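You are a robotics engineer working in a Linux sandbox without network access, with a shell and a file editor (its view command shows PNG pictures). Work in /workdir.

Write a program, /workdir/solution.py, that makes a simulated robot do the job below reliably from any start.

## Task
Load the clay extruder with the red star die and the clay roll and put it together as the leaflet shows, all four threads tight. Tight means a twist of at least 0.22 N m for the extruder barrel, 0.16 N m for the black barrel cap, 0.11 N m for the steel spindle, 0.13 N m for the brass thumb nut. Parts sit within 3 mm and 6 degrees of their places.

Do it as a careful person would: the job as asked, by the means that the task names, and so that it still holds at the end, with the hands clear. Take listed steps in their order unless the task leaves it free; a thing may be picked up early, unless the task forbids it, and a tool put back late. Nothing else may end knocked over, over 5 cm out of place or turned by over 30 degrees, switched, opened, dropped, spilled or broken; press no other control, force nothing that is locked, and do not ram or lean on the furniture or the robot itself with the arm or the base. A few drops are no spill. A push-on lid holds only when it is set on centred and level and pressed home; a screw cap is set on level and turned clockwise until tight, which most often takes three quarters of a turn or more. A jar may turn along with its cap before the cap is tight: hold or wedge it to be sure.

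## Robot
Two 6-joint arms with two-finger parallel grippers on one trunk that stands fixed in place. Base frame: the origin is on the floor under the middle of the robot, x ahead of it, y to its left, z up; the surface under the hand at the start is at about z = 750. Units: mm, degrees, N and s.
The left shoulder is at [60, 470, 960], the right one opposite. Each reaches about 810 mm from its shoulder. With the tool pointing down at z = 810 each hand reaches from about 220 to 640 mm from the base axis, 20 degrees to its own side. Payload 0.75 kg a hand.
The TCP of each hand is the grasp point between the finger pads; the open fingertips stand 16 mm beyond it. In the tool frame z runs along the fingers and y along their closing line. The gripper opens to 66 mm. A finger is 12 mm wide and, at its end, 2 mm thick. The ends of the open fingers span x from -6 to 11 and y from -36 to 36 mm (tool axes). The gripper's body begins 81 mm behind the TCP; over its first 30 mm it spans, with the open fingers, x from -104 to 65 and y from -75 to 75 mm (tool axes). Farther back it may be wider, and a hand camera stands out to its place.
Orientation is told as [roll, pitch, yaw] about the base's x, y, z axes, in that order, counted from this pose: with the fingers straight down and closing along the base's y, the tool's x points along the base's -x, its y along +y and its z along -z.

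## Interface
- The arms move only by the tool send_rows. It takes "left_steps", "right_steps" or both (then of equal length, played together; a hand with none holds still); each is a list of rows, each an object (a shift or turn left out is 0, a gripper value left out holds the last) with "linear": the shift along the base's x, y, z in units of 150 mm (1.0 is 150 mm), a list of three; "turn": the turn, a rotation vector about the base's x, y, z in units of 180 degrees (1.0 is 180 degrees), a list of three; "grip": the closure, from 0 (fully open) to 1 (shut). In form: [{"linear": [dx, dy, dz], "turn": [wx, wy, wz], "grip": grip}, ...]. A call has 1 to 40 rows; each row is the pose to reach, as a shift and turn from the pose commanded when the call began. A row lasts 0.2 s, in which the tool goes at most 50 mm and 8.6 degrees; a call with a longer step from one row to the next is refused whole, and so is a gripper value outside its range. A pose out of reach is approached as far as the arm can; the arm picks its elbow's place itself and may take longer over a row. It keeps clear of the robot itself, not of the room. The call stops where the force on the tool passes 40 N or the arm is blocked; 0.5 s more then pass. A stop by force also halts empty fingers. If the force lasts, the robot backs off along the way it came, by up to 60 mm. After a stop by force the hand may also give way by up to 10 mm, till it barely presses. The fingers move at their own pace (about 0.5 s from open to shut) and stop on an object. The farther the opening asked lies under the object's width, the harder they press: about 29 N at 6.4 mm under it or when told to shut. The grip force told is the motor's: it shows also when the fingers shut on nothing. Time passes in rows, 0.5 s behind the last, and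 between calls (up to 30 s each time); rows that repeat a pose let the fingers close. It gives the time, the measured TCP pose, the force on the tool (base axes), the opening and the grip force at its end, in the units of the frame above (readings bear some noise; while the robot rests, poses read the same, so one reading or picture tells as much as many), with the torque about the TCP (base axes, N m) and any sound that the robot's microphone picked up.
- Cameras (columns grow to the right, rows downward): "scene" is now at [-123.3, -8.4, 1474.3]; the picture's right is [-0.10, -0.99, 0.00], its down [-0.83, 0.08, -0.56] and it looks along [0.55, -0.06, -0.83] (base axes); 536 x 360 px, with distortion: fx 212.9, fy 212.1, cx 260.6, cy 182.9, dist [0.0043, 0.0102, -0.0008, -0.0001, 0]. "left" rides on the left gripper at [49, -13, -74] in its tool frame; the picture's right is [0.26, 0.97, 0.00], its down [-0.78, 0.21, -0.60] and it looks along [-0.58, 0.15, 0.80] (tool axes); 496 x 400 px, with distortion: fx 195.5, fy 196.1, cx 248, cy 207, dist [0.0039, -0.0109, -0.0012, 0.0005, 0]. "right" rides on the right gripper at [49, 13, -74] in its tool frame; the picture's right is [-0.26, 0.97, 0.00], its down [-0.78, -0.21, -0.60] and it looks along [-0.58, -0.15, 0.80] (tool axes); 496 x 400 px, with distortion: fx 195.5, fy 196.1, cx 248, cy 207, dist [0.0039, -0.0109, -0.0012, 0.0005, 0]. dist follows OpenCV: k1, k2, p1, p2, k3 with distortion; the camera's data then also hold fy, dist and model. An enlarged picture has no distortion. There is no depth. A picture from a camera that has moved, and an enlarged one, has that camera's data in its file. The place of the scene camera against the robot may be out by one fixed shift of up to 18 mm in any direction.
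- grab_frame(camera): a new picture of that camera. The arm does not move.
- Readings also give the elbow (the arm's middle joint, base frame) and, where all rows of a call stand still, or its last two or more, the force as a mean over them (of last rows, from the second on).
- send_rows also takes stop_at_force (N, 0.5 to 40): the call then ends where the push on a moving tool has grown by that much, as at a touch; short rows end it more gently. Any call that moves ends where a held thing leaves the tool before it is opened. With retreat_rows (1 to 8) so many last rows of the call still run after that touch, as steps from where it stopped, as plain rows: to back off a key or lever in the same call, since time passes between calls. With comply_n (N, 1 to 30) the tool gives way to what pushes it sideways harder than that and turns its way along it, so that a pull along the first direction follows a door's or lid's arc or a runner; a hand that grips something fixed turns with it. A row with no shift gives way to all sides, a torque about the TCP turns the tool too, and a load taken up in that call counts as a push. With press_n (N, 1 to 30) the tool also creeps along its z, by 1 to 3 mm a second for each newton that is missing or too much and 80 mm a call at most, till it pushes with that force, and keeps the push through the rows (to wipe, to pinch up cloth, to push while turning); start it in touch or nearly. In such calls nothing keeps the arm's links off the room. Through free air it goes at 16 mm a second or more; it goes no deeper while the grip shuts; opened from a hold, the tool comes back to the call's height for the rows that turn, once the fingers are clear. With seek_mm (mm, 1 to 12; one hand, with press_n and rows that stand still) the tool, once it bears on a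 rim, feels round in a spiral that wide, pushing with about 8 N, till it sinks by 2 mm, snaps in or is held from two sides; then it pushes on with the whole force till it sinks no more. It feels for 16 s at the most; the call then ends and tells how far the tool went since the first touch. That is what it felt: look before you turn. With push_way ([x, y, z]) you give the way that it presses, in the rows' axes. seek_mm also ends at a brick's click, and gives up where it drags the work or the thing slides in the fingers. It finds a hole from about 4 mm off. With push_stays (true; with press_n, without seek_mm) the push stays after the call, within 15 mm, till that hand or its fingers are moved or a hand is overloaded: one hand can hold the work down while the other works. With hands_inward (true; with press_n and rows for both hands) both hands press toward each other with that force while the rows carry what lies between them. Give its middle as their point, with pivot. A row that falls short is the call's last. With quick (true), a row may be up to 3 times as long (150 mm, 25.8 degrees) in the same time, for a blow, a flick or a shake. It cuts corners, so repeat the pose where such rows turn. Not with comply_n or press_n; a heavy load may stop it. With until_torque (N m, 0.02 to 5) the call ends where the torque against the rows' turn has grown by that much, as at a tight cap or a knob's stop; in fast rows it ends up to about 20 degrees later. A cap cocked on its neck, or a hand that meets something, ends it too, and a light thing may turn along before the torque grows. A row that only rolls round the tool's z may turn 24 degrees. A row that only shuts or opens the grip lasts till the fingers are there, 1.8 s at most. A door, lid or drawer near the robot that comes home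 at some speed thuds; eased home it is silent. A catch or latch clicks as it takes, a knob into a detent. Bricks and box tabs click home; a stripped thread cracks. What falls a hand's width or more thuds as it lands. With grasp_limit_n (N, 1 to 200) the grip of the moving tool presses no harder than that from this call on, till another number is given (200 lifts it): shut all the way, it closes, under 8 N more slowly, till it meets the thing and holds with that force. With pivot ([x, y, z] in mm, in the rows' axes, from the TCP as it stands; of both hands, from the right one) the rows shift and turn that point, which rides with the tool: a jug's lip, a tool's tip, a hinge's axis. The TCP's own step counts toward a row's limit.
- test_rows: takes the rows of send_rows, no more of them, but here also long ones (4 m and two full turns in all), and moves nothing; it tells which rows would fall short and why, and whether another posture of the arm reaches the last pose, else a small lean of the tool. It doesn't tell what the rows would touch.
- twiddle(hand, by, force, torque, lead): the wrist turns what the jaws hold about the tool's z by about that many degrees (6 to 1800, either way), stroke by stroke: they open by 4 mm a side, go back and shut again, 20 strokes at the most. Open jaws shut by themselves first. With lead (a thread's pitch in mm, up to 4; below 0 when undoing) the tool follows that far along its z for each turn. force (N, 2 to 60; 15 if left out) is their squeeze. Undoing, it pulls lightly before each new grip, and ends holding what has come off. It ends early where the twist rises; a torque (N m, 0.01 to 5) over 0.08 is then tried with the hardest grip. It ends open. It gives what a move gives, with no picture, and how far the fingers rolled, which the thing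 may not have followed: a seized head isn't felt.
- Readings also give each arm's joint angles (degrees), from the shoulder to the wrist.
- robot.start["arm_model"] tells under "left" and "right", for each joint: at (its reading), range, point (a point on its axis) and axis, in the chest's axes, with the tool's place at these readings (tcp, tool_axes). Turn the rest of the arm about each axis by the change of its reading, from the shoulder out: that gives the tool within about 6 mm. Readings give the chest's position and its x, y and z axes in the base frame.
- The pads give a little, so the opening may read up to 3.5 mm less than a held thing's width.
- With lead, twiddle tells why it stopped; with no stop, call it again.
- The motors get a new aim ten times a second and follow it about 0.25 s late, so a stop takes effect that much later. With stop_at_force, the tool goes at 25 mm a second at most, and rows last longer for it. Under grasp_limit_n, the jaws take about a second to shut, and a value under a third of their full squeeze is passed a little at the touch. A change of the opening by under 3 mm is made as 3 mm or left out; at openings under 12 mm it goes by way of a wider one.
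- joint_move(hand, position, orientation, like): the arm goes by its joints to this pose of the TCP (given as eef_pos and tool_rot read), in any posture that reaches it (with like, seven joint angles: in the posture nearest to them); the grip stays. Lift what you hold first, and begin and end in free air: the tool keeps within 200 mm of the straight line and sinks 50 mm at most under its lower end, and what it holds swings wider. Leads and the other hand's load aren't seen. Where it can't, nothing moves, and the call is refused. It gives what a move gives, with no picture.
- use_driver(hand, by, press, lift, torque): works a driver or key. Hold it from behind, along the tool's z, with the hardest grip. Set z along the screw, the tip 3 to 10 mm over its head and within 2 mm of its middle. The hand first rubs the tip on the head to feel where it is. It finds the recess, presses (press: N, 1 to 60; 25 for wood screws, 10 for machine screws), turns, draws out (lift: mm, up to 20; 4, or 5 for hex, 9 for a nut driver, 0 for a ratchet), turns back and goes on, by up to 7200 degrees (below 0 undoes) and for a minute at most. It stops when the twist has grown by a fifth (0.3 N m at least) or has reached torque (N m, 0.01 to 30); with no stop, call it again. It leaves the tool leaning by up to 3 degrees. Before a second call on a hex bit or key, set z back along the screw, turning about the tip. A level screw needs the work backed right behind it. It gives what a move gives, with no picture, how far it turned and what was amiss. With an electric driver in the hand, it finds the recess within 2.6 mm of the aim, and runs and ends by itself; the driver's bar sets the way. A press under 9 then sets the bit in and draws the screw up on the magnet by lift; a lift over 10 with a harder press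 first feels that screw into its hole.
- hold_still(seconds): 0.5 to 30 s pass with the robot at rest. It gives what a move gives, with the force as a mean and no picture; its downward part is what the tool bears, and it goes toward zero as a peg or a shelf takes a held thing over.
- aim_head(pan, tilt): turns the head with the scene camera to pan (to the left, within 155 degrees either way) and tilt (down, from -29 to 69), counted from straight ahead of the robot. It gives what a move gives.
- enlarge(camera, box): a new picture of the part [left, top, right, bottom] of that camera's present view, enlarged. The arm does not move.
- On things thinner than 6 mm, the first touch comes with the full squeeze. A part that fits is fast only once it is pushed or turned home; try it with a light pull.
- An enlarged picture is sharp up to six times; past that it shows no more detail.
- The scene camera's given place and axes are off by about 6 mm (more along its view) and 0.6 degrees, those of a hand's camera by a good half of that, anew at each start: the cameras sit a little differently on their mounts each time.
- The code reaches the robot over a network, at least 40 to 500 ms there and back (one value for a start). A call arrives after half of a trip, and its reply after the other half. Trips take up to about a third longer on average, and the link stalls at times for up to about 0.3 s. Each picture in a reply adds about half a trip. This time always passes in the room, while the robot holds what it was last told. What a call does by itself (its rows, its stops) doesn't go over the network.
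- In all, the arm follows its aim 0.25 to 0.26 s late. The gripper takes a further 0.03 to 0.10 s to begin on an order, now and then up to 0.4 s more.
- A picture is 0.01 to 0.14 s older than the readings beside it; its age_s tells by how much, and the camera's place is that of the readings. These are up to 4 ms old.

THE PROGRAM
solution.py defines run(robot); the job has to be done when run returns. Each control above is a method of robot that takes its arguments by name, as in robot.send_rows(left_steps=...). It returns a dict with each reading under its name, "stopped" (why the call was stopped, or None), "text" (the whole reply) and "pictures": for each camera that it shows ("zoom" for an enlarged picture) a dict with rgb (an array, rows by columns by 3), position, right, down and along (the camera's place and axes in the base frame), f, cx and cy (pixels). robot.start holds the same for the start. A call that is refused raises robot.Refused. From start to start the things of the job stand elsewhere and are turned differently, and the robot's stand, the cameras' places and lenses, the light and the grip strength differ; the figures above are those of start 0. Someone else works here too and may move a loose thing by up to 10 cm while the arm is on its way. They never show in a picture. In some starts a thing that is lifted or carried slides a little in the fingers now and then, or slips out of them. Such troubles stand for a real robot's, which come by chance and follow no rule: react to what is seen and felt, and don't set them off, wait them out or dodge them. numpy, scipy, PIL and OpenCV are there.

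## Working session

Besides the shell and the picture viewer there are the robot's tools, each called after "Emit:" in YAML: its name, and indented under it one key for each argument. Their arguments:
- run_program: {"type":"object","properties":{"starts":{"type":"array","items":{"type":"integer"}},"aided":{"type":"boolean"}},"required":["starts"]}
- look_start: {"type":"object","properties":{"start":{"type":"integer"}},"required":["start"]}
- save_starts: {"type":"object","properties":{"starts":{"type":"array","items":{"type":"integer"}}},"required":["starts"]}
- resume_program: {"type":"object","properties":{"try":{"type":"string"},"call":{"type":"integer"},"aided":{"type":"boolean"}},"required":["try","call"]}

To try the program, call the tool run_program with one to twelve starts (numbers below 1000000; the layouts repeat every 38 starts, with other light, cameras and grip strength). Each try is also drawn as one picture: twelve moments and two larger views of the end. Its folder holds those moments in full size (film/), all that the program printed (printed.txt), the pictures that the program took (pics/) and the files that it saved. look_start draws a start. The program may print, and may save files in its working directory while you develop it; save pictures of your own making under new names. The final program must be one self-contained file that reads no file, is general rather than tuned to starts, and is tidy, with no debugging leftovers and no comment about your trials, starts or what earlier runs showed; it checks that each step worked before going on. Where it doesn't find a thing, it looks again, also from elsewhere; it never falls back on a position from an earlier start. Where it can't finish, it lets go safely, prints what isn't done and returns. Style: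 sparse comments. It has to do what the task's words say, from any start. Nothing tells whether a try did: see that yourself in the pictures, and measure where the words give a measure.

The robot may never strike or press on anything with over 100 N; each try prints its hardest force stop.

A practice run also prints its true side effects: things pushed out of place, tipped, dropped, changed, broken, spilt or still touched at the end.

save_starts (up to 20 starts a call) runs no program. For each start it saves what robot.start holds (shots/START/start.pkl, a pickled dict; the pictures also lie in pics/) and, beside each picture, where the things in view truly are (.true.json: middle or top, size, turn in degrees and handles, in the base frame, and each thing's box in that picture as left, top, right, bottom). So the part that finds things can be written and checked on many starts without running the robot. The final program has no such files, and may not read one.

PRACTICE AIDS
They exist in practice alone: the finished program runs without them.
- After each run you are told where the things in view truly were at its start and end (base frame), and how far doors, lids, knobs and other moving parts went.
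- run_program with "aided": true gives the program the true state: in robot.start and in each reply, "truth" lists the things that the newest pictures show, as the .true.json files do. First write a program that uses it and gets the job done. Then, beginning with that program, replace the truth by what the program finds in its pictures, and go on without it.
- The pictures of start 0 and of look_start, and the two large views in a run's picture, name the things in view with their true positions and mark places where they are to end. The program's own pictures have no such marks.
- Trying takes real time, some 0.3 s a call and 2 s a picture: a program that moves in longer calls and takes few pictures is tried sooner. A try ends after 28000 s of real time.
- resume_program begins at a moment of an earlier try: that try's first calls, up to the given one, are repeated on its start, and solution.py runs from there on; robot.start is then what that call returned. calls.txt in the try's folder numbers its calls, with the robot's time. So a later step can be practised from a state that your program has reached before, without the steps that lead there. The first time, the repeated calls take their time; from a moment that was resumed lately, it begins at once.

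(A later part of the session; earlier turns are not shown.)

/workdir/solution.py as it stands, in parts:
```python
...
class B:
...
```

```bash
mkdir -p /workdir/dev/src && cd /workdir/dev/src && cat > 00_core.py <<'EOF'
"""Loads and assembles the clay extruder. Lengths are in mm, angles in degrees."""
import itertools

import cv2
import numpy as np
from scipy.ndimage import gaussian_filter1d
from scipy.optimize import least_squares
from scipy.spatial import ConvexHull
from scipy.spatial.transform import Rotation

TABLE_Z, BOARD_Z = 750.0, 760.0
BOARD_HALF = np.array([160.0, 400.0])
UP = np.array([0.0, 0.0, 1.0])


class Trouble(Exception):
    """A step did not work."""


# ---------------------------------------------------------------- geometry

def pose(at=(0, 0, 0), turn=(0, 0, 0)):
    T = np.eye(4)
    T[:3, :3] = cv2.Rodrigues(np.radians(np.array(turn, float)))[0]
    T[:3, 3] = at
    return T


def shift(x=0.0, y=0.0, z=0.0):
    return pose((x, y, z))


def spin(axis, angle):
    """Turn about the x (0), y (1) or z (2) axis; the angle may be an array."""
    a = np.radians(angle)
    T = np.zeros(np.shape(a) + (4, 4))
    i, j = (axis + 1) % 3, (axis + 2) % 3
    T[..., 3, 3] = T[..., axis, axis] = 1
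    T[..., i, i] = T[..., j, j] = np.cos(a)
    T[..., j, i] = np.sin(a)
    T[..., i, j] = -np.sin(a)
    return T


def inv(T):
    return np.linalg.inv(T)


def carry(T, points):
    return np.asarray(points, float) @ T[:3, :3].T + T[:3, 3]


def turn_between(A, B):
    return Rotation.from_matrix(B[:3, :3] @ A[:3, :3].T).as_rotvec(degrees=True)


def nudged(T, by=(0, 0, 0), turn=(0, 0, 0), about=None):
    """T turned about a point (its own origin by default) and shifted, in base axes."""
    about = T[:3, 3] if about is None else np.asarray(about, float)
    return pose(about + by, turn) @ pose(-about) @ T


def norm(v):
    return np.linalg.norm(v, axis=-1)


def unit(v):
    return v / np.maximum(norm(v), 1e-9)[..., None]


def wrap(angle, period=360.0):
    return (angle + period / 2) % period - period / 2


def angle_between(a, b):
    return np.degrees(np.arccos(np.clip(np.sum(unit(a) * unit(b), -1), -1, 1)))


def turn_onto(a, b):
    return unit(np.cross(a, b)) * angle_between(a, b)


def heading(v):
    return np.degrees(np.arctan2(v[1], v[0]))


# ---------------------------------------------------------------- arm kinematics

TOOL_DOWN = spin(1, 180.0)
UPPER, CRANK, FOREARM, HAND = 300.0, 60.0, 300.0, 199.6
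JOINT_LOW = np.array([-175.0, -104, 2, -175, -105, -175])
JOINT_HIGH = np.array([175.0, 70, 178, 175, 126, 175])


def shoulder(side):
    return np.array([60.0, 470.0 * side, 960.0])


def links(side, q):
    """Frames at the shoulder, elbow, wrist and TCP."""
    q = np.moveaxis(np.asarray(q, float), -1, 0)
    upper = pose(shoulder(side)) @ spin(2, -side * q[0]) @ spin(1, q[1])
    elbow = upper @ shift(CRANK, 0, UPPER) @ spin(1, q[2])
    wrist = elbow @ shift(z=FOREARM) @ spin(2, -side * q[3]) @ spin(1, q[4])
    return upper, elbow, wrist, wrist @ spin(2, -side * q[5]) @ shift(z=HAND)


def forward(side, q):
    return links(side, q)[3]


def inverse(side, T):
    """Both wrist postures for each pose, shape (..., 2, 6); NaN where out of reach."""
    d = T[..., :3, 3] - HAND * T[..., :3, 2] - shoulder(side)
    upper, crank = np.hypot(CRANK, UPPER), np.degrees(np.arctan2(CRANK, UPPER))
    cos = (norm(d) ** 2 - upper ** 2 - FOREARM ** 2) / (2 * upper * FOREARM)
    bend = np.arccos(np.clip(cos, -1, 1))
    swing = np.degrees(np.arctan2(d[..., 1], d[..., 0]))
    lean = np.degrees(np.arctan2(norm(d[..., :2]), d[..., 2])
                      - np.arctan2(FOREARM * np.sin(bend), upper + FOREARM * np.cos(bend)))
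    bend = np.degrees(bend)
    M = spin(1, -lean - bend) @ spin(2, -swing) @ T
    roll = np.degrees(np.arctan2(M[..., 1, 2], M[..., 0, 2]))
    pitch = np.degrees(np.arccos(np.clip(M[..., 2, 2], -1, 1)))
    twist = np.degrees(np.arctan2(M[..., 2, 1], -M[..., 2, 0]))
    q = np.stack([np.stack([-side * swing, lean - crank, bend + crank, wrap(-side * roll + flip),
                            sign * pitch, wrap(-side * twist + flip)], -1)
                  for sign, flip in ((1, 0), (-1, 180))], -2)
    return np.where((np.abs(cos) <= 1)[..., None, None], q, np.nan)


def nearest_posture(side, T, near):
    both = near + wrap(inverse(side, T) - near)
    return both[np.argmin(np.abs(both - near).sum(-1))]


def droop(side, q):
    """How far the joints give under the arm's own weight."""
    _, elbow, wrist, tool = links(side, q)
    out = unit((wrist[:3, 3] - shoulder(side)) * [1, 1, 0])
    e, w, t = ((T[:3, 3] - shoulder(side)) @ out for T in (elbow, wrist, tool @ shift(z=-120)))
    return np.array([0, 1.33 * (e + t) + 0.7 * w, 0.66 * (w - e) + 1.25 * (t - e), 0, 0, 0]) / 1000
EOF
cat > 10_robot.py <<'EOF'


# ---------------------------------------------------------------- robot

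class Link:
    """Passes calls to the robot and keeps the newest readings."""

    def __init__(self, robot):
        self.robot = robot
        self.state = dict(robot.start)

    def call(self, name, **arguments):
        try:
            reply = getattr(self.robot, name)(**arguments)
        except self.robot.Refused as refusal:
            raise Trouble(f"{name} was refused: {refusal}") from refusal
        self.state.update(reply)
        return reply

    def shoot(self, camera, box=None):
        if box is None:
            return self.call("grab_frame", camera=camera)["pictures"][camera]
        return self.call("enlarge", camera=camera, box=[int(v) for v in box])["pictures"]["zoom"]


class View:
    """A picture with its lens and its place."""

    def __init__(self, shot, owner=None):
        self.rgb = np.ascontiguousarray(shot["rgb"][..., :3])
        self.size = np.array(self.rgb.shape[1::-1])
        self.focal = np.array([shot["f"], shot.get("fy", shot["f"])], float)
        self.centre = np.array([shot["cx"], shot["cy"]], float)
        self.dist = shot.get("dist")
        u, _, v = np.linalg.svd(np.stack([shot["right"], shot["down"], shot["along"]], 1))
        self.told = pose(shot["position"])
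        self.told[:3, :3] = u @ v
        self.pose = self.told if owner is None else owner.true_camera(self.told)
        self.owner = owner

    @property
    def eye(self):
        return self.pose[:3, 3]

    def project(self, points):
        d = (np.asarray(points, float) - self.eye) @ self.pose[:3, :3]
        xy = d[..., :2] / np.maximum(d[..., 2:], 1e-3)
        if self.dist is not None:
            k1, k2, p1, p2, k3 = self.dist
            x, y = np.moveaxis(np.clip(xy, -3, 3), -1, 0)
            r = x * x + y * y
            gain = r * (k1 + r * (k2 + r * k3))
            bent = np.stack([x * gain + 2 * p1 * x * y + p2 * (r + 2 * x * x),
                             y * gain + 2 * p2 * x * y + p1 * (r + 2 * y * y)], -1)
            xy = xy + bent * (r < 4)[..., None]
        return xy * self.focal + self.centre

    def margin(self, uv):
        return np.minimum(uv, self.size - 1 - uv).min(-1)

    def sample(self, uv, image=None):
        grid = np.clip(uv, -9, 9999).astype(np.float32)
        image = self.rgb if image is None else image
        return cv2.remap(image, grid[..., 0], grid[..., 1], cv2.INTER_LINEAR, borderMode=cv2.BORDER_REPLICATE)


class Camera:
    """Wide and enlarged pictures of one camera."""

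    def __init__(self, link, name):
        self.link, self.name = link, name
        self.lens = View(link.robot.start["pictures"][name])

    def wide(self):
        view = View(self.link.shoot(self.name), self)
        self.lens = view
        return view

    def close_up(self, points, most=6.0):
        """An enlarged picture that takes in these points, or None if they are out of view."""
        self.lens.pose = self.camera_now()
        uv, size = self.lens.project(points), self.lens.size
        low, high = np.clip(uv.min(0), 0, size), np.clip(uv.max(0), 0, size)
        if (high - low).min() < 2:
            return None
        half = size / 2 * np.clip(((high - low) / size).max(), 1 / most, 0.8)
        middle = np.clip((low + high) / 2, half, size - half)
        return View(self.link.shoot(self.name, np.r_[middle - half, middle + half]), self)


class Head(Camera):
    def __init__(self, link):
        super().__init__(link, "scene")
        self.correction = np.eye(4)

    def true_camera(self, told):
        return self.correction @ told

    def camera_now(self):
        return self.true_camera(self.lens.told)


class Arm(Camera):
    """One arm with its camera. Poses and joint angles are true ones: the readings plus fitted errors."""

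    FRICTION = np.array([0.25, 0.6, 0.4, 0.06, 0.08, 0.22])
    LEAST_STEP = np.array([0.04, 0.04, 0.05, 0.03, 0.03, 0.1])
    ERROR_SPREAD = np.array([2, 1, 1, 4, 4, 4, 0.4, 0.4, 0.4, 4, 4, 4, 12, 12, 5, 0.8])
    OPEN = 66.0

    def __init__(self, link, name):
        super().__init__(link, name)
        self.side = 1 if name == "left" else -1
        self.mount = inv(self.told_pose()) @ self.lens.told
        self.errors = np.zeros(16)
        self.sightings = []
        self.slack = np.zeros(6)
        self.held = None

    def reading(self, what):
        return np.array(self.link.state[f"{self.name}_{what}"], float)

    def told_pose(self):
        T = pose(self.reading("eef_pos"))
        T[:3, :3] = Rotation.from_euler("xyz", self.reading("tool_rot"), degrees=True).as_matrix()
        return T @ TOOL_DOWN

    def told_joints(self, told=None):
        told = self.told_pose() if told is None else told
        near = np.delete(self.reading("joint angles"), 2)
        q = nearest_posture(self.side, told, near)
        return near if np.isnan(q).any() else q

    @property
    def joints(self):
        return self.told_joints() + self.errors[:6]

    @property
    def tool(self):
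        return self.tool_at(self.joints)

    @property
    def width(self):
        return float(self.reading("gripper_width"))

    def base(self, errors=None):
        errors = self.errors if errors is None else errors
        return nudged(np.eye(4), errors[12:15], (0, 0, errors[15]), about=shoulder(self.side))

    def tool_at(self, q):
        return self.base() @ forward(self.side, q)

    def postures(self, T):
        return inverse(self.side, inv(self.base()) @ T)

    def posture_near(self, T, near):
        return nearest_posture(self.side, inv(self.base()) @ T, near)

    def camera_at(self, told_joints, errors):
        tool = self.base(errors) @ forward(self.side, told_joints + errors[:6])
        return tool @ nudged(self.mount, errors[9:12], errors[6:9])

    def true_camera(self, told):
        return self.camera_at(self.told_joints(told @ inv(self.mount)), self.errors)

    def camera_now(self):
        return self.camera_at(self.told_joints(), self.errors)

    def learn(self, view, seen, weight):
        """Fits joint offsets, camera mount and base shift to the places where the camera found itself."""
        self.sightings.append((self.told_joints(view.told @ inv(self.mount)), seen, weight))
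        joints, places, weights = (np.array(column) for column in zip(*self.sightings))

        def misfit(errors):
            T = self.camera_at(joints, errors)
            turn = Rotation.from_matrix(places[:, :3, :3] @ T[:, :3, :3].transpose(0, 2, 1))
            gap = np.c_[turn.as_rotvec(degrees=True), places[:, :3, 3] - T[:, :3, 3]]
            return np.r_[np.einsum("nij,nj->ni", weights, gap).ravel(), errors / self.ERROR_SPREAD]

        self.errors = least_squares(misfit, self.errors, loss="soft_l1", f_scale=2.0).x
        view.pose = self.true_camera(view.told)

    def aim_for(self, told, slack):
        return forward(self.side, told - droop(self.side, told) + self.FRICTION * slack)

    def send(self, rows, **options):
        return self.link.call("send_rows", **{f"{self.name}_steps": rows}, **options)

    def follow(self, path, **options):
        """Plays joint waypoints, leading each joint by its friction."""
        start = at = self.told_joints()
        origin, slack, rows = self.aim_for(start, self.slack), self.slack, []
        for q in np.array(path) - self.errors[:6]:
            moves = np.abs(q - at) > self.LEAST_STEP
            slack, at = np.where(moves, np.sign(q - at), slack), np.where(moves, q, at)
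            T = self.aim_for(at, slack)
            rows.append({"linear": list((T[:3, 3] - origin[:3, 3]) / 150),
                         "turn": list(turn_between(origin, T) / 180)})
        reply = self.send(rows, **options)
        self.slack = np.zeros(6) if reply["stopped"] else slack
        return reply

    def line_path(self, T, q, step, about=None):
        """Joint waypoints that carry a point of the tool straight to where pose T puts it."""
        here = self.tool_at(q)
        about = np.zeros(3) if about is None else about
        start = carry(here, about)
        gap, turn = carry(T, about) - start, turn_between(here, T)
        count = int(np.ceil(max(norm(gap) / step, norm(turn) / 5, 1)))
        path = []
        for part in np.arange(1, count + 1) / count:
            q = self.posture_near(nudged(here, gap * part, turn * part, start), q)
            if np.isnan(q).any():
                raise Trouble(f"the {self.name} arm cannot reach that far")
            path.append(q)
        return path

    def line(self, T, step=20.0, **options):
        path = self.line_path(T, self.joints, step)
        for first in range(0, len(path), 36):
            reply = self.follow(path[first:first + 36], **options)
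            if reply["stopped"]:
                break
        return reply

    def settle(self, T, within=0.6, tip=(0, 0, 0), loose=None):
        """Brings a point of the tool to its place; along `loose` the place matters less."""
        scale = np.eye(3) if loose is None else np.eye(3) - 0.8 * np.outer(loose, loose)
        for _ in range(6):
            q = self.joints

            def gap(joints):
                now = self.tool_at(joints)
                return np.r_[scale @ (carry(T, tip) - carry(now, tip)), 0.7 * turn_between(now, T)]

            left = gap(q)
            if norm(left) < within:
                break
            J = np.array([left - gap(q + 0.1 * d) for d in np.eye(6)]).T / 0.1
            for free in ([3, 4, 5], [0, 3, 4, 5], [0, 2, 3, 4, 5], [0, 1, 2, 3, 4, 5]):
                A = J[:, free]
                step = np.zeros(6)
                step[free] = np.linalg.solve(A.T @ A + 0.01 * np.eye(len(free)), A.T @ left)
                if norm(left - J @ step) < 0.7 * within:
                    break
            count = int(np.ceil(max(norm(left[:3]) / 15, norm(left[3:]) / 3)))
            path = [q + step * k / count for k in range(1, count + 1)]
            self.follow(path + path[-1:])
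        return norm(scale @ (carry(T, tip) - carry(self.tool, tip)))

    def swing(self, q):
        """Goes to a posture by the joints."""
        start, told = self.told_joints(), q - self.errors[:6]
        slack = np.where(np.abs(told - start) > 0.5, np.sign(told - start), 0)
        T = self.aim_for(told, slack) @ TOOL_DOWN
        reply = self.link.call(
            "joint_move", hand=self.name, position=list(T[:3, 3]), like=list(np.insert(told, 2, 0.0)),
            orientation=list(Rotation.from_matrix(T[:3, :3]).as_euler("xyz", degrees=True)))
        self.slack = slack
        return reply

    def grip(self, width, **options):
        return self.send([{"grip": float(np.clip(1 - width / self.OPEN, 0, 1))}] * 2, **options)

    def rest(self, seconds=0.5):
        return self.link.call("hold_still", seconds=seconds)
EOF
cat > 20_board.py <<'EOF'


# ---------------------------------------------------------------- the board as a map

def tones(rgb):
    """Log brightness of green, and the log ratios red/green and green/blue."""
    log = np.log(rgb.astype(np.float32) + 8)
    return log[..., 1], log[..., 0] - log[..., 1], log[..., 1] - log[..., 2]


def woody(rgb):
    light, red, yellow = tones(cv2.GaussianBlur(rgb, (0, 0), 0.8))
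    return ((light > 3.8) & (red > 0.07) & (red < 0.5) & (yellow > 0.12) & (yellow < 0.75)
            & (red < 1.1 * yellow + 0.05) & (red > 0.3 * yellow))


def erode(mask, size):
    return cv2.erode(mask.astype(np.uint8), np.ones((size, size), np.uint8)) > 0


def masked_blur(image, mask, sigma):
    mask = mask.astype(np.float32)
    return cv2.GaussianBlur(image * mask, (0, 0), sigma) / np.maximum(cv2.GaussianBlur(mask, (0, 0), sigma), 1e-3)


def grain(image, mask, sigma):
    """Band-passed texture of even contrast."""
    band = masked_blur(image, mask, sigma) - masked_blur(image, mask, 3 * sigma)
    weight = cv2.blur(mask.astype(np.float32), (31, 31))
    power = cv2.blur(band * band * mask, (31, 31)) / np.maximum(weight, 1e-3)
    return band / (np.sqrt(np.maximum(power, 0)) + 0.003)


def plane_grid(half, step, z):
    x, y = np.meshgrid(np.arange(-half[0], half[0] + 1e-6, step), np.arange(-half[1], half[1] + 1e-6, step),
                       indexing="ij")
    return np.stack([x, y, np.full_like(x, z)], -1)


class Board:
    """Finds the board, fixes the scene camera by its edges and keeps a top view of its grain."""

    CELL = 1.25

    def __init__(self, head):
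        self.frame = self.find(head.wide())
        corners = np.array(list(itertools.product((-130, 130), (-130, 130), (0,))), float) * [1, 1.1, 1]
        self.tiles = [head.close_up(carry(self.frame, corners + [x, y, 0]))
                      for x in (-95, 95) for y in (-330, -110, 110, 330)]
        self.tiles = [tile for tile in self.tiles if tile is not None]
        self.fit_edges(head)
        local = plane_grid(BOARD_HALF + 50, self.CELL, 0.0)
        self.grid = carry(self.frame, local)
        self.top = np.zeros(local.shape, np.uint8)
        best = np.zeros(local.shape[:2])
        for tile in self.tiles:
            uv = tile.project(self.grid)
            better = tile.margin(uv) > best
            self.top[better], best[better] = tile.sample(uv)[better], tile.margin(uv)[better]
        self.bare = erode(woody(self.top) & (np.abs(local[..., :2]) < BOARD_HALF).all(-1), 3)
        self.colour = np.median(self.top[self.bare], 0)

    @staticmethod
    def find(view):
        best = (0.0, None)
        for yaw in np.arange(-20, 20.1, 1.0):
            frame = pose((480, 0, BOARD_Z), (0, 0, yaw))
            grid = carry(frame, plane_grid((380, 720), 4.0, 0.0))
            uv = view.project(grid)
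            wood = (woody(view.sample(uv)) & (view.margin(uv) > 0)).astype(np.float32)
            inner, outer = (cv2.blur(wood, size, borderType=cv2.BORDER_CONSTANT) for size in ((201, 81), (211, 91)))
            score = 2 * inner - outer * 211 * 91 / (201 * 81)
            if score.max() > best[0]:
                best = (score.max(), pose(grid[np.unravel_index(score.argmax(), score.shape)], (0, 0, yaw)))
        if best[0] < 0.45:
            raise Trouble("the board is not to be seen")
        return best[1]

    def fit_edges(self, head):
        along = np.linspace(-0.97, 0.97, 100)
        local, outward = [], []
        for axis, sign in itertools.product((0, 1), (-1, 1)):
            normal = sign * np.eye(3)[axis]
            local += [normal * BOARD_HALF[axis] + np.eye(3)[1 - axis] * BOARD_HALF[1 - axis] * t for t in along]
            outward += [normal] * len(along)
        points, outward = carry(self.frame, local), np.array(outward) @ self.frame[:3, :3].T
        for reach in (25.0, 6.0, 2.0):
            offsets = np.arange(-reach - 2, reach + 2, 0.2)
            found = []
            for tile in self.tiles:
                uv = tile.project(points[:, None] + outward[:, None] * offsets[:, None])
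                seen = (tile.margin(uv) > 2).all(1)
                if seen.any():
                    rgb = tile.sample(uv[seen], tile.rgb.astype(np.float32))
                    fall = -gaussian_filter1d(rgb[..., 0] - 0.5 * rgb[..., 2], 2.5, axis=1, order=1)
                    offset = offsets[fall[:, 6:-6].argmax(1) + 6]
                    found.append(np.c_[points[seen] + outward[seen] * offset[:, None], points[seen], outward[seen]])
            found = np.concatenate(found)
            eye = self.tiles[0].eye

            def misfit(x):
                rays = (found[:, :3] - eye) @ pose(turn=x[:3])[:3, :3].T
                hits = eye + x[3:] + rays * (BOARD_Z - eye[2] - x[5]) / rays[:, 2:]
                return np.r_[np.sum((hits - found[:, 3:6]) * found[:, 6:], 1), x * 0.002]

            fit = least_squares(misfit, np.zeros(6), loss="cauchy", f_scale=reach / 10)
            head.correction = nudged(head.correction, fit.x[3:], fit.x[:3], about=eye)
            for tile in self.tiles:
                tile.pose = head.true_camera(tile.told)
        if np.median(np.abs(fit.fun)) > 0.6:
            raise Trouble("the board's edges do not fit")

    def ground_steps(self, field, points, mask, eye, cell):
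        """How the field's values at the ground points change as the camera turns and shifts."""
        slope = np.stack([g[mask] / cell for g in np.gradient(field)], 1) @ self.frame[:2, :2].T
        rays = points[mask] - eye
        slope = np.c_[slope, -np.sum(slope * rays[:, :2], 1) / rays[:, 2]]
        return np.c_[np.cross(rays, slope) * np.pi / 180, slope]

    def pull_by_colour(self, view):
        points = self.grid[::3, ::3]
        wanted = tones(cv2.GaussianBlur(self.top, (0, 0), 1.5)[::3, ::3])[1:]
        lit = erode(cv2.GaussianBlur(view.rgb, (0, 0), 1).max(2) > 75, 5).astype(np.uint8)
        for sigma in (8, 8, 6, 6, 4, 4, 3, 3, 2, 2, 2):
            uv = view.project(points)
            mask = (view.margin(uv) > 2) & (view.sample(uv, lit) > 0)
            mask &= norm(points - view.eye) < 3 * (view.eye[2] - BOARD_Z)
            if mask.sum() < 300:
                return
            J, r = [], []
            for seen, known in zip(tones(view.sample(uv))[1:], wanted):
                seen, known = masked_blur(seen, mask, sigma), masked_blur(known, mask, sigma)
                J.append(self.ground_steps((seen + known) / 2, points, mask, view.eye, 3 * self.CELL))
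                r.append((seen - known)[mask] - np.median((seen - known)[mask]))
            J, r = np.concatenate(J), np.concatenate(r)
            weighted = J / (1 + (r / 0.06) ** 2)[:, None]
            H = weighted.T @ J
            H += np.diag([0, 0, 0, 1, 1, 1]) * 0.3 * np.trace(H[3:, 3:]) + 1e-9 * np.eye(6)
            x = np.linalg.solve(H, weighted.T @ r)
            view.pose = nudged(view.pose, x[3:], x[:3])

    def locate(self, view, rough):
        """Where a hand camera is, by the board's grain: (pose, weight matrix), or None."""
        guess = view.pose
        if rough:
            self.pull_by_colour(view)
        light = np.log(view.rgb.astype(np.float32).sum(2) + 10)
        known_light = np.log(self.top.astype(np.float32).sum(2) + 10)
        wood = erode(woody(view.rgb), 5).astype(np.uint8)
        near = norm(self.grid - view.eye) < min(450, 3.5 * (view.eye[2] - BOARD_Z))
        match, H = 0.0, None
        if near.sum() > 4000:
            rows, columns = (slice(index.min(), index.max() + 1) for index in np.nonzero(near))
            points = self.grid[rows, columns]
            for sigma, rounds in ((2.2, 7 if rough else 3), (1.1, 6)):
                uv = view.project(points)
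                mask = (view.margin(uv) > 3) & (view.sample(uv, wood) > 0) & (self.bare & near)[rows, columns]
                core = erode(mask, 5)
                if core.sum() < 3000:
                    match = 0.0
                    break
                known = grain(known_light[rows, columns], mask, sigma)
                for _ in range(rounds):
                    seen = grain(view.sample(view.project(points), light), mask, sigma)
                    J = self.ground_steps((seen + known) / 2, points, core, view.eye, self.CELL)
                    r = (seen - known)[core]
                    weighted = J / (1 + (r / 0.6) ** 2)[:, None]
                    H = weighted.T @ J + 1e-6 * np.eye(6)
                    x = 1.5 * np.linalg.solve(H, weighted.T @ r)
                    view.pose = nudged(view.pose, x[3:], x[:3])
                match = np.corrcoef(seen[core], known[core])[0, 1]
        found, view.pose = view.pose, guess
        if not match > 0.6:
            return None
        spread = 12 * np.linalg.inv(H) + np.diag([0.04, 0.04, 0.04, 0.15, 0.15, 0.15]) ** 2
        return found, np.linalg.cholesky(np.linalg.inv(spread)).T
EOF
cd ..; cat > build.py <<'EOF'
import sys,glob,os
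d=os.path.dirname(os.path.abspath(__file__))
src=''.join(open(f).read() for f in sorted(glob.glob(d+'/src/*.py')))
open(d+'/lib.py','w').write(src)
extra=''.join('\n'+open(d+'/'+f).read() for f in sys.argv[1:])
open(d+'/../solution.py','w').write(src+extra)
EOF
cat > hooks.py <<'EOF'
import pickle, time, os
np.set_printoptions(precision=2,suppress=True,linewidth=200)
_LOG=open('log.txt','w')
def log(*a):
    print(*[round(x,2) if isinstance(x,float) else x for x in a],file=_LOG,flush=True)
_call=Link.call
def _c(self,name,**k):
    self.count=getattr(self,'count',0)+1
    r=_call(self,name,**k)
    if 'truth' in r:
        self.truth=getattr(self,'truth',{}); self.truth.update({t['name']:t for t in r['truth']})
    if r.get('stopped') or name in('twiddle',): log('   #',self.count,name,'stopped:',r.get('stopped'))
    extra=[l for l in r['text'].split('\n') if not l.startswith(('left_','right_','chest','head','time_s','taken')) and 'times;' not in l]
    if extra: log('   #',self.count,name,extra)
    return r
Link.call=_c
def _gs(self):
    d=dict(self.__dict__); d.pop('robot'); d['state']={k:v for k,v in d['state'].items() if k!='pictures'}; return d
Link.__getstate__=_gs
class _P(pickle.Pickler):
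    def persistent_id(self,o): return o.__name__ if isinstance(o,type) and globals().get(o.__name__) is o else None
    def reducer_override(self,o):
        t=type(o)
        if not isinstance(o,(type,tuple)) and globals().get(t.__name__) is t and t.__module__==__name__:
            st=o.__getstate__(); return (object.__new__,(t,),st)
        return NotImplemented
def dump(o,n):
    with open(n,'wb') as f: _P(f).dump(o)
def load(n):
    u=type('U',(pickle.Unpickler,),{'persistent_load':lambda s,i:globals()[i]})(open(n,'rb')); return u.load()
EOF
cat > t5.py <<'EOF'
def calibrate(arm,board):
    s=arm.side; c=board.frame[:3,3]
    for k,(reach,swing,z,tilt,lean,roll) in enumerate([(400,35,950,0,0,0),(480,50,940,-25,0,70),(430,25,930,10,15,-80),(500,45,960,0,-15,150),(620,55,940,-40,0,-150),(520,30,920,-15,25,30),(450,55,930,-10,-25,-40),(500,45,900,0,0,-130),(600,50,930,-40,-10,110)]):
        out=pose(shoulder(s)*[1,1,0],(0,0,-s*swing))
        T=out@shift(reach,0,z)@spin(1,tilt)@spin(0,s*lean)@TOOL_DOWN@spin(2,s*roll)
        q=arm.postures(T)[0]
        arm.swing(q); arm.rest(); v=arm.wide(); t=time.time()
        r=board.locate(v,k<3)
        if r is None: log(arm.name,k,'fail'); continue
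        e=np.r_[turn_between(v.pose,r[0]),r[0][:3,3]-v.eye]
        arm.learn(v,*r); log(arm.name,k,e,'swing err',arm.joints-q,round(time.time()-t,1))
    log(arm.errors)
def park(arm):
    arm.swing(arm.postures(shift(300,470*arm.side,1020)@TOOL_DOWN)[0])
def run(robot):
    link=Link(robot); head=Head(link); L,R=Arm(link,'left'),Arm(link,'right')
    park(L); park(R); link.call('aim_head',pan=0,tilt=50)
    t=time.time(); board=Board(head); log(board.frame,head.correction,time.time()-t,[v.focal[0]/head.lens.focal[0] for v in board.tiles])
    for a in (L,R): calibrate(a,board); park(a)
    dump((link,head,L,R,board),'cal.pkl'); log('calls',link.count)
    for a,T0 in ((R,shift(420,-130,930)@spin(2,40)@TOOL_DOWN),(L,shift(420,-100,930)@spin(2,-55)@spin(1,-45)@TOOL_DOWN)):
        a.swing(a.postures(T0)[0])
        for d in ([0,0,-20],[3,0,-20],[0,-2,-20],[0,0,0],[0,0,-30],[10,10,-30],[0,0,-30]):
            T=nudged(T0,d); a.line(T,8); e=a.tool[:3,3]-T[:3,3]; n=link.count; a.settle(T,.5,loose=UP)
            log(a.name,d,'line',e,'settle',link.count-n,a.tool[:3,3]-T[:3,3],turn_between(T,a.tool))
        park(a)
EOF
python3 build.py hooks.py t5.py
```

```text
(no output)
```

Emit:
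run_program:
  starts: [6]
  aided: true

```text
start 6: the program ran to its end; ended at 174 s after 149 calls; force stops 0; side effects: none; picture: runs/008_start6/film.png
truly, at the start (base frame, mm): extruder stand middle [500.0, 30.0, 797.0], turned -90.0 degrees; red star die middle [555.0, 256.0, 769.0], turned 133.0 degrees; red clay roll middle [527.0, 339.0, 788.0], turned 54.0 degrees; brass piston middle [425.0, 150.0, 772.0], turned 0.0 degrees; orange handle bar middle [365.0, -136.0, 766.0], turned 69.0 degrees; white catch slide middle [323.0, 93.0, 768.0], turned 59.0 degrees; extruder barrel middle [506.0, 156.0, 783.0], turned 6.0 degrees; black barrel cap middle [564.0, -93.0, 780.0], turned -175.0 degrees; steel spindle middle [298.0, -268.0, 775.0], turned -19.0 degrees; brass thumb nut middle [598.0, -231.0, 766.0], turned -148.0 degrees; blue round die middle [345.0, 190.0, 769.0], turned -90.0 degrees; extruder ware board middle [440.0, 30.0, 763.0], turned -90.0 degrees; yellow square die middle [345.0, 340.0, 769.0], turned -90.0 degrees; extruder leaflet middle [711.0, 33.0, 883.0], turned -91.0 degrees
truly, at the end (base frame, mm): extruder stand middle [500.0, 30.0, 797.0], turned -90.0 degrees; red star die middle [555.0, 256.0, 769.0], turned 133.0 degrees; red clay roll middle [527.0, 339.0, 788.0], turned 54.0 degrees; brass piston middle [425.0, 150.0, 772.0], turned 0.0 degrees; orange handle bar middle [365.0, -136.0, 766.0], turned 69.0 degrees; white catch slide middle [323.0, 93.0, 768.0], turned 59.0 degrees; extruder barrel middle [506.0, 156.0, 783.0], turned 6.0 degrees; black barrel cap middle [564.0, -93.0, 780.0], turned -175.0 degrees; steel spindle middle [298.0, -268.0, 775.0], turned -19.0 degrees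; brass thumb nut middle [598.0, -231.0, 766.0], turned -148.0 degrees; yellow square die middle [345.0, 340.0, 769.0], turned -90.0 degrees; blue round die middle [345.0, 190.0, 769.0], turned -90.0 degrees
```

```bash
cd /workdir/runs/008_start6; cat log.txt
```

```text
[[  1.     0.02   0.   448.77]
 [ -0.02   1.     0.    44.55]
 [  0.     0.     1.   760.  ]
 [  0.     0.     0.     1.  ]] [[ 1.    0.01  0.   -4.31]
 [-0.01  1.    0.01  1.99]
 [-0.   -0.01  1.    7.08]
 [ 0.    0.    0.    1.  ]] 4.62 [np.float64(5.935614588023413), np.float64(5.935614588023413), np.float64(5.935614588023413), np.float64(5.566411526339486), np.float64(5.935614588023413), np.float64(5.935614588023413), np.float64(5.935614588023413), np.float64(5.943719045475011)]
left 0 [ 0.84  0.67 -0.04 20.27 15.36 -6.27] swing err [-1.34  0.72  0.07 -0.48  0.19 -1.45] 0.5
left 1 [-1.05  0.94 -0.04 -9.28 -1.26  0.57] swing err [ 1.9   0.61 -0.02  0.59  0.17  1.93] 0.5
left 2 [-0.05 -0.7   0.02  0.97  1.63  0.33] swing err [ 0.44 -0.81  0.24 -0.09 -0.03  0.47] 0.4
left 3 [-0.02  0.3  -0.09  1.01 -0.52 -0.02] swing err [-0.04 -0.2  -0.11  0.07  0.25  0.07] 0.3
left 4 [-0.09 -0.3  -0.   -0.97  0.31 -0.82] swing err [-0.1  -0.11 -0.24 -0.1   0.43 -0.11] 0.3
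left 5 [-0.02 -0.06 -0.    0.08  0.28  0.49] swing err [ 0.07 -0.01 -0.05  0.23  0.18  0.25] 0.3
left 6 [-0.01 -0.02  0.08 -0.23 -0.25 -0.37] swing err [ 0.03 -0.06  0.17 -0.11 -0.24 -0.27] 0.3
left 7 [-0.01 -0.07  0.01 -0.39 -0.26  0.04] swing err [-0.08 -0.28  0.09  0.09 -0.05 -0.33] 0.3
left 8 [-0.04  0.01  0.02  0.12 -0.02 -0.12] swing err [-0.02  0.17 -0.15 -0.11  0.27  0.27] 0.3
[ 0.9  -0.08  0.18 -0.05  0.86  1.02 -0.2   0.03 -0.02 -4.85  2.67  6.6  21.17 20.35 -0.25 -0.14]
right 0 [ 1.19 -1.44 -2.63 -0.1  21.11 -3.63] swing err [ 0.77 -0.07  0.32  0.22 -2.33  3.21] 0.5
right 1 [-1.22 -0.4   0.12  3.72 -0.52 -0.23] swing err [-1.57  0.12 -0.26 -0.7   0.43 -1.19] 0.4
right 2 [ 0.08  0.47  0.01 -0.8  -0.71  0.78] swing err [-0.4  -0.27  0.42  0.18 -0.01 -0.51] 0.4
right 3 [ 0.31  0.25 -0.08 -0.05 -0.   -0.96] swing err [ 0.21 -0.22  0.25 -0.26 -0.18  0.37] 0.3
right 4 [-0.02 -0.09 -0.01 -0.46 -0.9  -2.01] swing err [-0.24 -0.   -0.17  0.26  0.01 -0.63] 0.3
right 5 [ 0.25 -0.33  0.13 -0.6  -1.75 -0.5 ] swing err [ 0.06 -0.16  0.16  0.17 -0.07  0.25] 0.2
right 6 [-0.06 -0.19 -0.16 -1.72  0.28 -0.03] swing err [ 0.04 -0.21  0.24 -0.39 -0.15 -0.08] 0.2
right 7 [ 0.03 -0.09  0.05 -0.4  -0.31 -0.51] swing err [-0.24 -0.18  0.16  0.25 -0.16 -0.4 ] 0.3
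right 8 [-0.11 -0.19 -0.01 -0.    0.24 -0.12] swing err [-0.07  0.03  0.19  0.   -0.02  0.07] 0.2
[-1.02  0.22  0.21 -0.34 -2.05  1.51 -0.46 -0.16 -0.   -0.07  1.8   0.28 -6.24 22.35  0.23 -0.16]
calls 68
   # 70 send_rows ["right joints allow a turn about the tool's z of: [170.0, -170.0]"]
   # 71 send_rows ["right joints allow a turn about the tool's z of: [170.0, -170.0]"]
   # 72 send_rows ["right joints allow a turn about the tool's z of: [170.0, -170.0]"]
   # 73 send_rows ["right joints allow a turn about the tool's z of: [170.0, -170.0]"]
right [0, 0, -20] line [ 2.04 -0.57  0.7 ] settle 3 [-0.26  0.2   0.47] [-0.14  0.4  -0.12]
   # 74 send_rows ["right joints allow a turn about the tool's z of: [170.0, -170.0]"]
   # 75 send_rows ["right joints allow a turn about the tool's z of: [170.0, -170.0]"]
   # 76 send_rows ["right joints allow a turn about the tool's z of: [170.0, -170.0]"]
right [3, 0, -20] line [-0.75  0.75  0.59] settle 2 [0.35 0.01 0.7 ] [-0.09  0.04 -0.11]
   # 77 send_rows ["right joints allow a turn about the tool's z of: [170.0, -170.0]"]
   # 78 send_rows ["right joints allow a turn about the tool's z of: [170.0, -170.0]"]
right [0, -2, -20] line [ 0.16 -1.63 -0.01] settle 1 [0.1  0.16 0.03] [ 0.27  0.08 -0.22]
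   # 79 send_rows ["right joints allow a turn about the tool's z of: [170.0, -170.0]"]
   # 80 send_rows ["right joints allow a turn about the tool's z of: [170.0, -170.0]"]
   # 81 send_rows ["right joints allow a turn about the tool's z of: [170.0, -170.0]"]
   # 82 send_rows ["right joints allow a turn about the tool's z of: [170.0, -170.0]"]
   # 83 send_rows ["right joints allow a turn about the tool's z of: [170.0, -170.0]"]
   # 84 send_rows ["right joints allow a turn about the tool's z of: [170.0, -170.0]"]
   # 85 send_rows ["right joints allow a turn about the tool's z of: [170.0, -170.0]"]
right [0, 0, 0] line [-0.6  -1.33 -2.52] settle 6 [ 0.15  1.06 -1.56] [ 0.45 -0.14  0.37]
   # 86 send_rows ["right joints allow a turn about the tool's z of: [170.0, -170.0]"]
   # 87 send_rows ["right joints allow a turn about the tool's z of: [170.0, -170.0]"]
   # 88 send_rows ["right joints allow a turn about the tool's z of: [170.0, -170.0]"]
   # 89 send_rows ["right joints allow a turn about the tool's z of: [170.0, -170.0]"]
   # 90 send_rows ["right joints allow a turn about the tool's z of: [170.0, -170.0]"]
   # 91 send_rows ["right joints allow a turn about the tool's z of: [170.0, -170.0]"]
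   # 92 send_rows ["right joints allow a turn about the tool's z of: [170.0, -170.0]"]
right [0, 0, -30] line [1.3  0.53 2.16] settle 6 [-0.22  0.06  1.54] [ 0.19  0.02 -0.01]
   # 93 send_rows ["right joints allow a turn about the tool's z of: [170.0, -170.0]"]
   # 94 send_rows ["right joints allow a turn about the tool's z of: [170.0, -170.0]"]
   # 95 send_rows ["right joints allow a turn about the tool's z of: [170.0, -170.0]"]
   # 96 send_rows ["right joints allow a turn about the tool's z of: [170.0, -170.0]"]
   # 97 send_rows ["right joints allow a turn about the tool's z of: [170.0, -170.0]"]
   # 98 send_rows ["right joints allow a turn about the tool's z of: [170.0, -170.0]"]
   # 99 send_rows ["right joints allow a turn about the tool's z of: [170.0, -170.0]"]
right [10, 10, -30] line [ 0.06 -1.63 -0.92] settle 6 [ 0.91  0.57 -0.11] [ 0.04 -0.25  0.1 ]
   # 100 send_rows ["right joints allow a turn about the tool's z of: [170.0, -170.0]"]
   # 101 send_rows ["right joints allow a turn about the tool's z of: [170.0, -170.0]"]
   # 102 send_rows ["right joints allow a turn about the tool's z of: [170.0, -170.0]"]
   # 103 send_rows ["right joints allow a turn about the tool's z of: [170.0, -170.0]"]
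   # 104 send_rows ["right joints allow a turn about the tool's z of: [170.0, -170.0]"]
   # 105 send_rows ["right joints allow a turn about the tool's z of: [170.0, -170.0]"]
   # 106 send_rows ["right joints allow a turn about the tool's z of: [170.0, -170.0]"]
right [0, 0, -30] line [-1.93  0.4  -0.98] settle 6 [0.28 0.23 0.29] [ 0.6  -0.29 -0.2 ]
   # 109 send_rows ["left joints allow a turn about the tool's z of: [180.0, -160.0]"]
   # 110 send_rows ["left joints allow a turn about the tool's z of: [180.0, -160.0]"]
   # 111 send_rows ["left joints allow a turn about the tool's z of: [180.0, -160.0]"]
   # 112 send_rows ["left joints allow a turn about the tool's z of: [180.0, -160.0]"]
   # 113 send_rows ["left joints allow a turn about the tool's z of: [180.0, -160.0]"]
   # 114 send_rows ["left joints allow a turn about the tool's z of: [180.0, -160.0]"]
   # 115 send_rows ["left joints allow a turn about the tool's z of: [180.0, -160.0]"]
left [0, 0, -20] line [3.58 0.91 2.14] settle 6 [-0.42  0.42 -3.43] [ 0.2   0.11 -0.04]
   # 116 send_rows ["left joints allow a turn about the tool's z of: [180.0, -160.0]"]
   # 117 send_rows ["left joints allow a turn about the tool's z of: [180.0, -160.0]"]
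   # 118 send_rows ["left joints allow a turn about the tool's z of: [180.0, -160.0]"]
   # 119 send_rows ["left joints allow a turn about the tool's z of: [180.0, -160.0]"]
   # 120 send_rows ["left joints allow a turn about the tool's z of: [180.0, -160.0]"]
   # 121 send_rows ["left joints allow a turn about the tool's z of: [180.0, -160.0]"]
   # 122 send_rows ["left joints allow a turn about the tool's z of: [180.0, -160.0]"]
left [3, 0, -20] line [-1.83  0.87 -3.14] settle 6 [-0.48 -1.   -0.47] [-0.55 -0.2  -0.4 ]
   # 123 send_rows ["left joints allow a turn about the tool's z of: [190.0, -160.0]"]
   # 124 send_rows ["left joints allow a turn about the tool's z of: [180.0, -160.0]"]
   # 125 send_rows ["left joints allow a turn about the tool's z of: [180.0, -160.0]"]
   # 126 send_rows ["left joints allow a turn about the tool's z of: [180.0, -160.0]"]
   # 127 send_rows ["left joints allow a turn about the tool's z of: [180.0, -160.0]"]
   # 128 send_rows ["left joints allow a turn about the tool's z of: [180.0, -160.0]"]
   # 129 send_rows ["left joints allow a turn about the tool's z of: [180.0, -160.0]"]
left [0, -2, -20] line [0.79 0.59 1.67] settle 6 [ 0.73 -0.74  4.25] [-0.37  0.07  0.18]
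   # 130 send_rows ["left joints allow a turn about the tool's z of: [180.0, -160.0]"]
   # 131 send_rows ["left joints allow a turn about the tool's z of: [180.0, -160.0]"]
left [0, 0, 0] line [-0.56 -0.52 -4.35] settle 1 [ 0.16 -0.04  1.44] [ 0.01 -0.33 -0.16]
   # 132 send_rows ["left joints allow a turn about the tool's z of: [190.0, -160.0]"]
   # 133 send_rows ["left joints allow a turn about the tool's z of: [180.0, -160.0]"]
   # 134 send_rows ["left joints allow a turn about the tool's z of: [190.0, -160.0]"]
left [0, 0, -30] line [0.11 0.1  6.95] settle 2 [ 0.09 -0.4   0.16] [-0.22 -0.16 -0.14]
   # 135 send_rows ["left joints allow a turn about the tool's z of: [180.0, -160.0]"]
   # 136 send_rows ["left joints allow a turn about the tool's z of: [180.0, -160.0]"]
   # 137 send_rows ["left joints allow a turn about the tool's z of: [180.0, -160.0]"]
   # 138 send_rows ["left joints allow a turn about the tool's z of: [180.0, -160.0]"]
   # 139 send_rows ["left joints allow a turn about the tool's z of: [180.0, -160.0]"]
   # 140 send_rows ["left joints allow a turn about the tool's z of: [180.0, -160.0]"]
   # 141 send_rows ["left joints allow a turn about the tool's z of: [180.0, -160.0]"]
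left [10, 10, -30] line [ 0.84  1.47 -6.53] settle 6 [-0.54  0.39 -1.36] [-0.03 -0.26 -0.04]
   # 142 send_rows ["left joints allow a turn about the tool's z of: [190.0, -160.0]"]
   # 143 send_rows ["left joints allow a turn about the tool's z of: [190.0, -160.0]"]
   # 144 send_rows ["left joints allow a turn about the tool's z of: [180.0, -160.0]"]
   # 145 send_rows ["left joints allow a turn about the tool's z of: [180.0, -160.0]"]
   # 146 send_rows ["left joints allow a turn about the tool's z of: [180.0, -160.0]"]
   # 147 send_rows ["left joints allow a turn about the tool's z of: [190.0, -160.0]"]
   # 148 send_rows ["left joints allow a turn about the tool's z of: [180.0, -160.0]"]
left [0, 0, -30] line [-0.02  1.09  4.25] settle 6 [-0.38  0.53 -1.13] [ 0.18 -0.4  -0.3 ]
```

```bash
cd /workdir/dev; sed -i "s/and 'times;' not in l\]/and 'times;' not in l and 'joints allow' not in l]/" hooks.py
cat > t6.py <<'EOF'
def run(robot):
    link=Link(robot); a=Arm(link,'right')
    T0=shift(420,-130,930)@spin(2,40)@TOOL_DOWN
    q=a.postures(T0)[0]; a.swing(q); qc=a.told_joints(); D=[]
    def step(d,n=1):
        nonlocal qc
        A=forward(-1,qc); B=forward(-1,qc+d); qc=qc+d
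        a.send([{'linear':list((B[:3,3]-A[:3,3])/150),'turn':list(turn_between(A,B)/180)}]*n)
        D.append((qc.copy(),a.told_joints(),a.reading('force')))
    for j in (1,2,0,4):
        for s,n in ((1,14),(-1,18),(1,4)):
            for k in range(n): step(np.eye(6)[j]*s*(.15 if j in(1,2) else .1))
    for s in (1,-1,1,-1):
        step(np.array([1,1,1,1,1,1.])*s*2)
        for k in range(3): step(np.zeros(6))
    pickle.dump(D,open('d.pkl','wb'))
EOF
python3 build.py hooks.py t6.py
```

```text
(no output)
```

Emit:
run_program:
  starts: [6]
  aided: true

```text
start 6: the program ran to its end; ended at 127 s after 161 calls; force stops 0; side effects: none; picture: runs/009_start6/film.png
truly, at the start (base frame, mm): extruder stand middle [500.0, 30.0, 797.0], turned -90.0 degrees; red star die middle [555.0, 256.0, 769.0], turned 133.0 degrees; red clay roll middle [527.0, 339.0, 788.0], turned 54.0 degrees; brass piston middle [425.0, 150.0, 772.0], turned 0.0 degrees; orange handle bar middle [365.0, -136.0, 766.0], turned 69.0 degrees; white catch slide middle [323.0, 93.0, 768.0], turned 59.0 degrees; extruder barrel middle [506.0, 156.0, 783.0], turned 6.0 degrees; black barrel cap middle [564.0, -93.0, 780.0], turned -175.0 degrees; steel spindle middle [298.0, -268.0, 775.0], turned -19.0 degrees; brass thumb nut middle [598.0, -231.0, 766.0], turned -148.0 degrees; blue round die middle [345.0, 190.0, 769.0], turned -90.0 degrees; extruder ware board middle [440.0, 30.0, 763.0], turned -90.0 degrees; yellow square die middle [345.0, 340.0, 769.0], turned -90.0 degrees; extruder leaflet middle [711.0, 33.0, 883.0], turned -91.0 degrees
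truly, at the end (base frame, mm): extruder stand middle [500.0, 30.0, 797.0], turned -90.0 degrees; red star die middle [555.0, 256.0, 769.0], turned 133.0 degrees; red clay roll middle [527.0, 339.0, 788.0], turned 54.0 degrees; brass piston middle [425.0, 150.0, 772.0], turned 0.0 degrees; orange handle bar middle [365.0, -136.0, 766.0], turned 69.0 degrees; white catch slide middle [323.0, 93.0, 768.0], turned 59.0 degrees; extruder barrel middle [506.0, 156.0, 783.0], turned 6.0 degrees; black barrel cap middle [564.0, -93.0, 780.0], turned -175.0 degrees; steel spindle middle [298.0, -268.0, 775.0], turned -19.0 degrees; brass thumb nut middle [598.0, -231.0, 766.0], turned -148.0 degrees; extruder ware board middle [440.0, 30.0, 763.0], turned -90.0 degrees; blue round die middle [345.0, 190.0, 769.0], turned -90.0 degrees; yellow square die middle [345.0, 340.0, 769.0], turned -90.0 degrees; extruder leaflet middle [711.0, 33.0, 883.0], turned -91.0 degrees
```

```bash
cd /workdir/runs/009_start6; python3 - <<'EOF'
import pickle,numpy as np
np.set_printoptions(precision=2,suppress=True,linewidth=250)
D=pickle.load(open('d.pkl','rb')); C=np.array([d[0] for d in D]); Q=np.array([d[1] for d in D])
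for k,j in enumerate((1,2,0,4)):
    s=slice(36*k,36*k+36); print('joint',j); print(' dq',np.diff(Q[:,j],prepend=Q[0,j])[s]); print(' e ',(C-Q)[s,j]); print(' others range',np.ptp(Q[s],axis=0))
print((C-Q)[144:])
EOF
```

```text
joint 1
 dq [ 0.    0.07  0.15  0.17  0.2   0.02  0.21  0.34  0.15 -0.    0.15  0.08  0.01  0.6   0.05 -0.04 -0.05  0.06 -0.02 -0.01  0.04 -0.08  0.07 -0.15 -0.07 -0.17  0.03 -0.41 -0.14 -0.   -0.12 -0.02 -0.28 -0.05  0.06 -0.1 ]
 e  [ 0.14  0.22  0.22  0.21  0.15  0.28  0.22  0.02  0.02  0.17  0.17  0.24  0.38 -0.07 -0.28 -0.38 -0.49 -0.69 -0.82 -0.96 -1.16 -1.23 -1.44 -1.45 -1.53 -1.5  -1.68 -1.43 -1.44 -1.59 -1.61 -1.74 -1.31 -1.11 -1.03 -0.77]
 others range [0.13 2.22 0.44 0.24 1.   0.17]
joint 2
 dq [-0.02  0.01  0.11  0.32 -0.01 -0.04  0.72  0.08 -0.05  0.1   0.15  0.05  0.56  0.06  0.05  0.   -0.07 -0.24  0.01 -0.61 -0.39 -0.11  0.04  0.04 -0.03 -0.24 -0.15 -0.27 -0.1  -0.22 -0.18 -0.   -0.16  0.24 -0.02  0.08]
 e  [ 0.22  0.36  0.41  0.24  0.4   0.59  0.03  0.09  0.29  0.34  0.34  0.43  0.02  0.11 -0.08 -0.23 -0.32 -0.23 -0.39  0.07  0.31  0.26  0.08 -0.11 -0.24 -0.15 -0.15 -0.03 -0.08 -0.01  0.02 -0.13  0.18  0.09  0.26  0.33]
 others range [0.08 0.18 2.66 0.1  0.89 0.17]
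joint 0
 dq [ 0.    0.    0.01  0.01  0.11  0.07  0.02  0.11  0.22  0.08  0.12  0.07  0.11  0.02  0.01  0.01  0.    0.    0.    0.01  0.01  0.01 -0.14 -0.15 -0.03 -0.19 -0.07 -0.13 -0.04 -0.03 -0.07 -0.17 -0.05 -0.01 -0.01  0.  ]
 e  [ 0.23  0.33  0.42  0.52  0.5   0.53  0.62  0.61  0.5   0.51  0.49  0.52  0.51  0.58  0.48  0.37  0.27  0.17  0.06 -0.04 -0.15 -0.25 -0.21 -0.16 -0.24 -0.15 -0.18 -0.15 -0.21 -0.27 -0.31 -0.24 -0.09  0.02  0.13  0.23]
 others range [1.08 0.14 0.32 0.13 0.76 0.51]
joint 4
 dq [-0.02 -0.02 -0.01  0.45  0.01  0.   -0.23 -0.03  0.49  0.    0.   -0.01  0.4   0.01  0.02  0.01  0.01 -0.77 -0.05 -0.02  0.01  0.    0.12  0.24 -0.57  0.   -0.14 -0.01  0.01  0.15 -0.24  0.    0.03  0.01  0.01 -0.13]
 e  [-0.07  0.04  0.15 -0.2  -0.11 -0.01  0.32  0.45  0.05  0.15  0.25  0.36  0.06  0.15  0.04 -0.07 -0.18  0.49  0.44  0.36  0.25  0.15 -0.07 -0.41  0.06 -0.04 -0.   -0.09 -0.2  -0.46 -0.31 -0.41 -0.34 -0.25 -0.16  0.07]
 others range [0.1  0.17 0.44 0.13 1.35 0.11]
[[ 0.29  0.22  0.44  0.13  0.28  0.93]
 [ 0.27  0.27  0.15  0.12  0.41  0.92]
 [ 0.27  0.2   0.23  0.11  0.31  0.91]
 [ 0.27  0.22  0.16  0.11  0.36  0.92]
 [-0.08 -1.54 -0.44 -0.04 -0.21 -0.07]
 [-0.07 -1.48 -0.43  0.08 -0.1  -0.08]
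 [-0.06 -1.5  -0.31  0.08 -0.19 -0.07]
 [-0.05 -1.43 -0.37  0.08 -0.1  -0.07]
 [ 0.16  0.15  0.58  0.42  0.28  0.65]
 [ 0.15  0.17  0.47  0.3   0.29  0.56]
 [ 0.14  0.11  0.55  0.29  0.17  0.55]
 [ 0.14  0.12  0.48  0.29  0.22  0.56]
 [ 0.02 -1.51 -0.1  -0.23 -0.28 -0.13]
 [ 0.08 -1.54  0.09 -0.22 -0.34 -0.08]
 [ 0.08 -1.47  0.03 -0.21 -0.25 -0.07]
 [ 0.07 -1.48  0.12 -0.21 -0.34 -0.09]]
```

```bash
cd /workdir/dev; cat > t6.py <<'EOF'
def run(robot):
    link=Link(robot); a=Arm(link,'right')
    T0=shift(420,-130,930)@spin(2,40)@TOOL_DOWN
    q=a.postures(T0)[0]; a.swing(q); qc=a.told_joints(); D=[]
    def step(d,pre=(),n=2):
        nonlocal qc
        A=forward(-1,qc); qc=qc+d
        Bs=[forward(-1,qc+np.array(p)) for p in pre]+[forward(-1,qc)]*n
        a.send([{'linear':list((B[:3,3]-A[:3,3])/150),'turn':list(turn_between(A,B)/180)} for B in Bs])
        D.append((qc.copy(),a.told_joints(),np.delete(a.reading('joint angles'),2)))
    for pre in ((),([0,0,0,0,0,3],),([0,0,0,0,0,-3],[0,0,0,0,0,1]),([0,0,0,0,-1,0],)):
        for s,n in ((1,12),(-1,12)):
            for k in range(n): step(np.eye(6)[4]*s*.1,pre)
    pickle.dump(D,open('d.pkl','wb'))
EOF
python3 build.py hooks.py t6.py
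```

```text
(no output)
```

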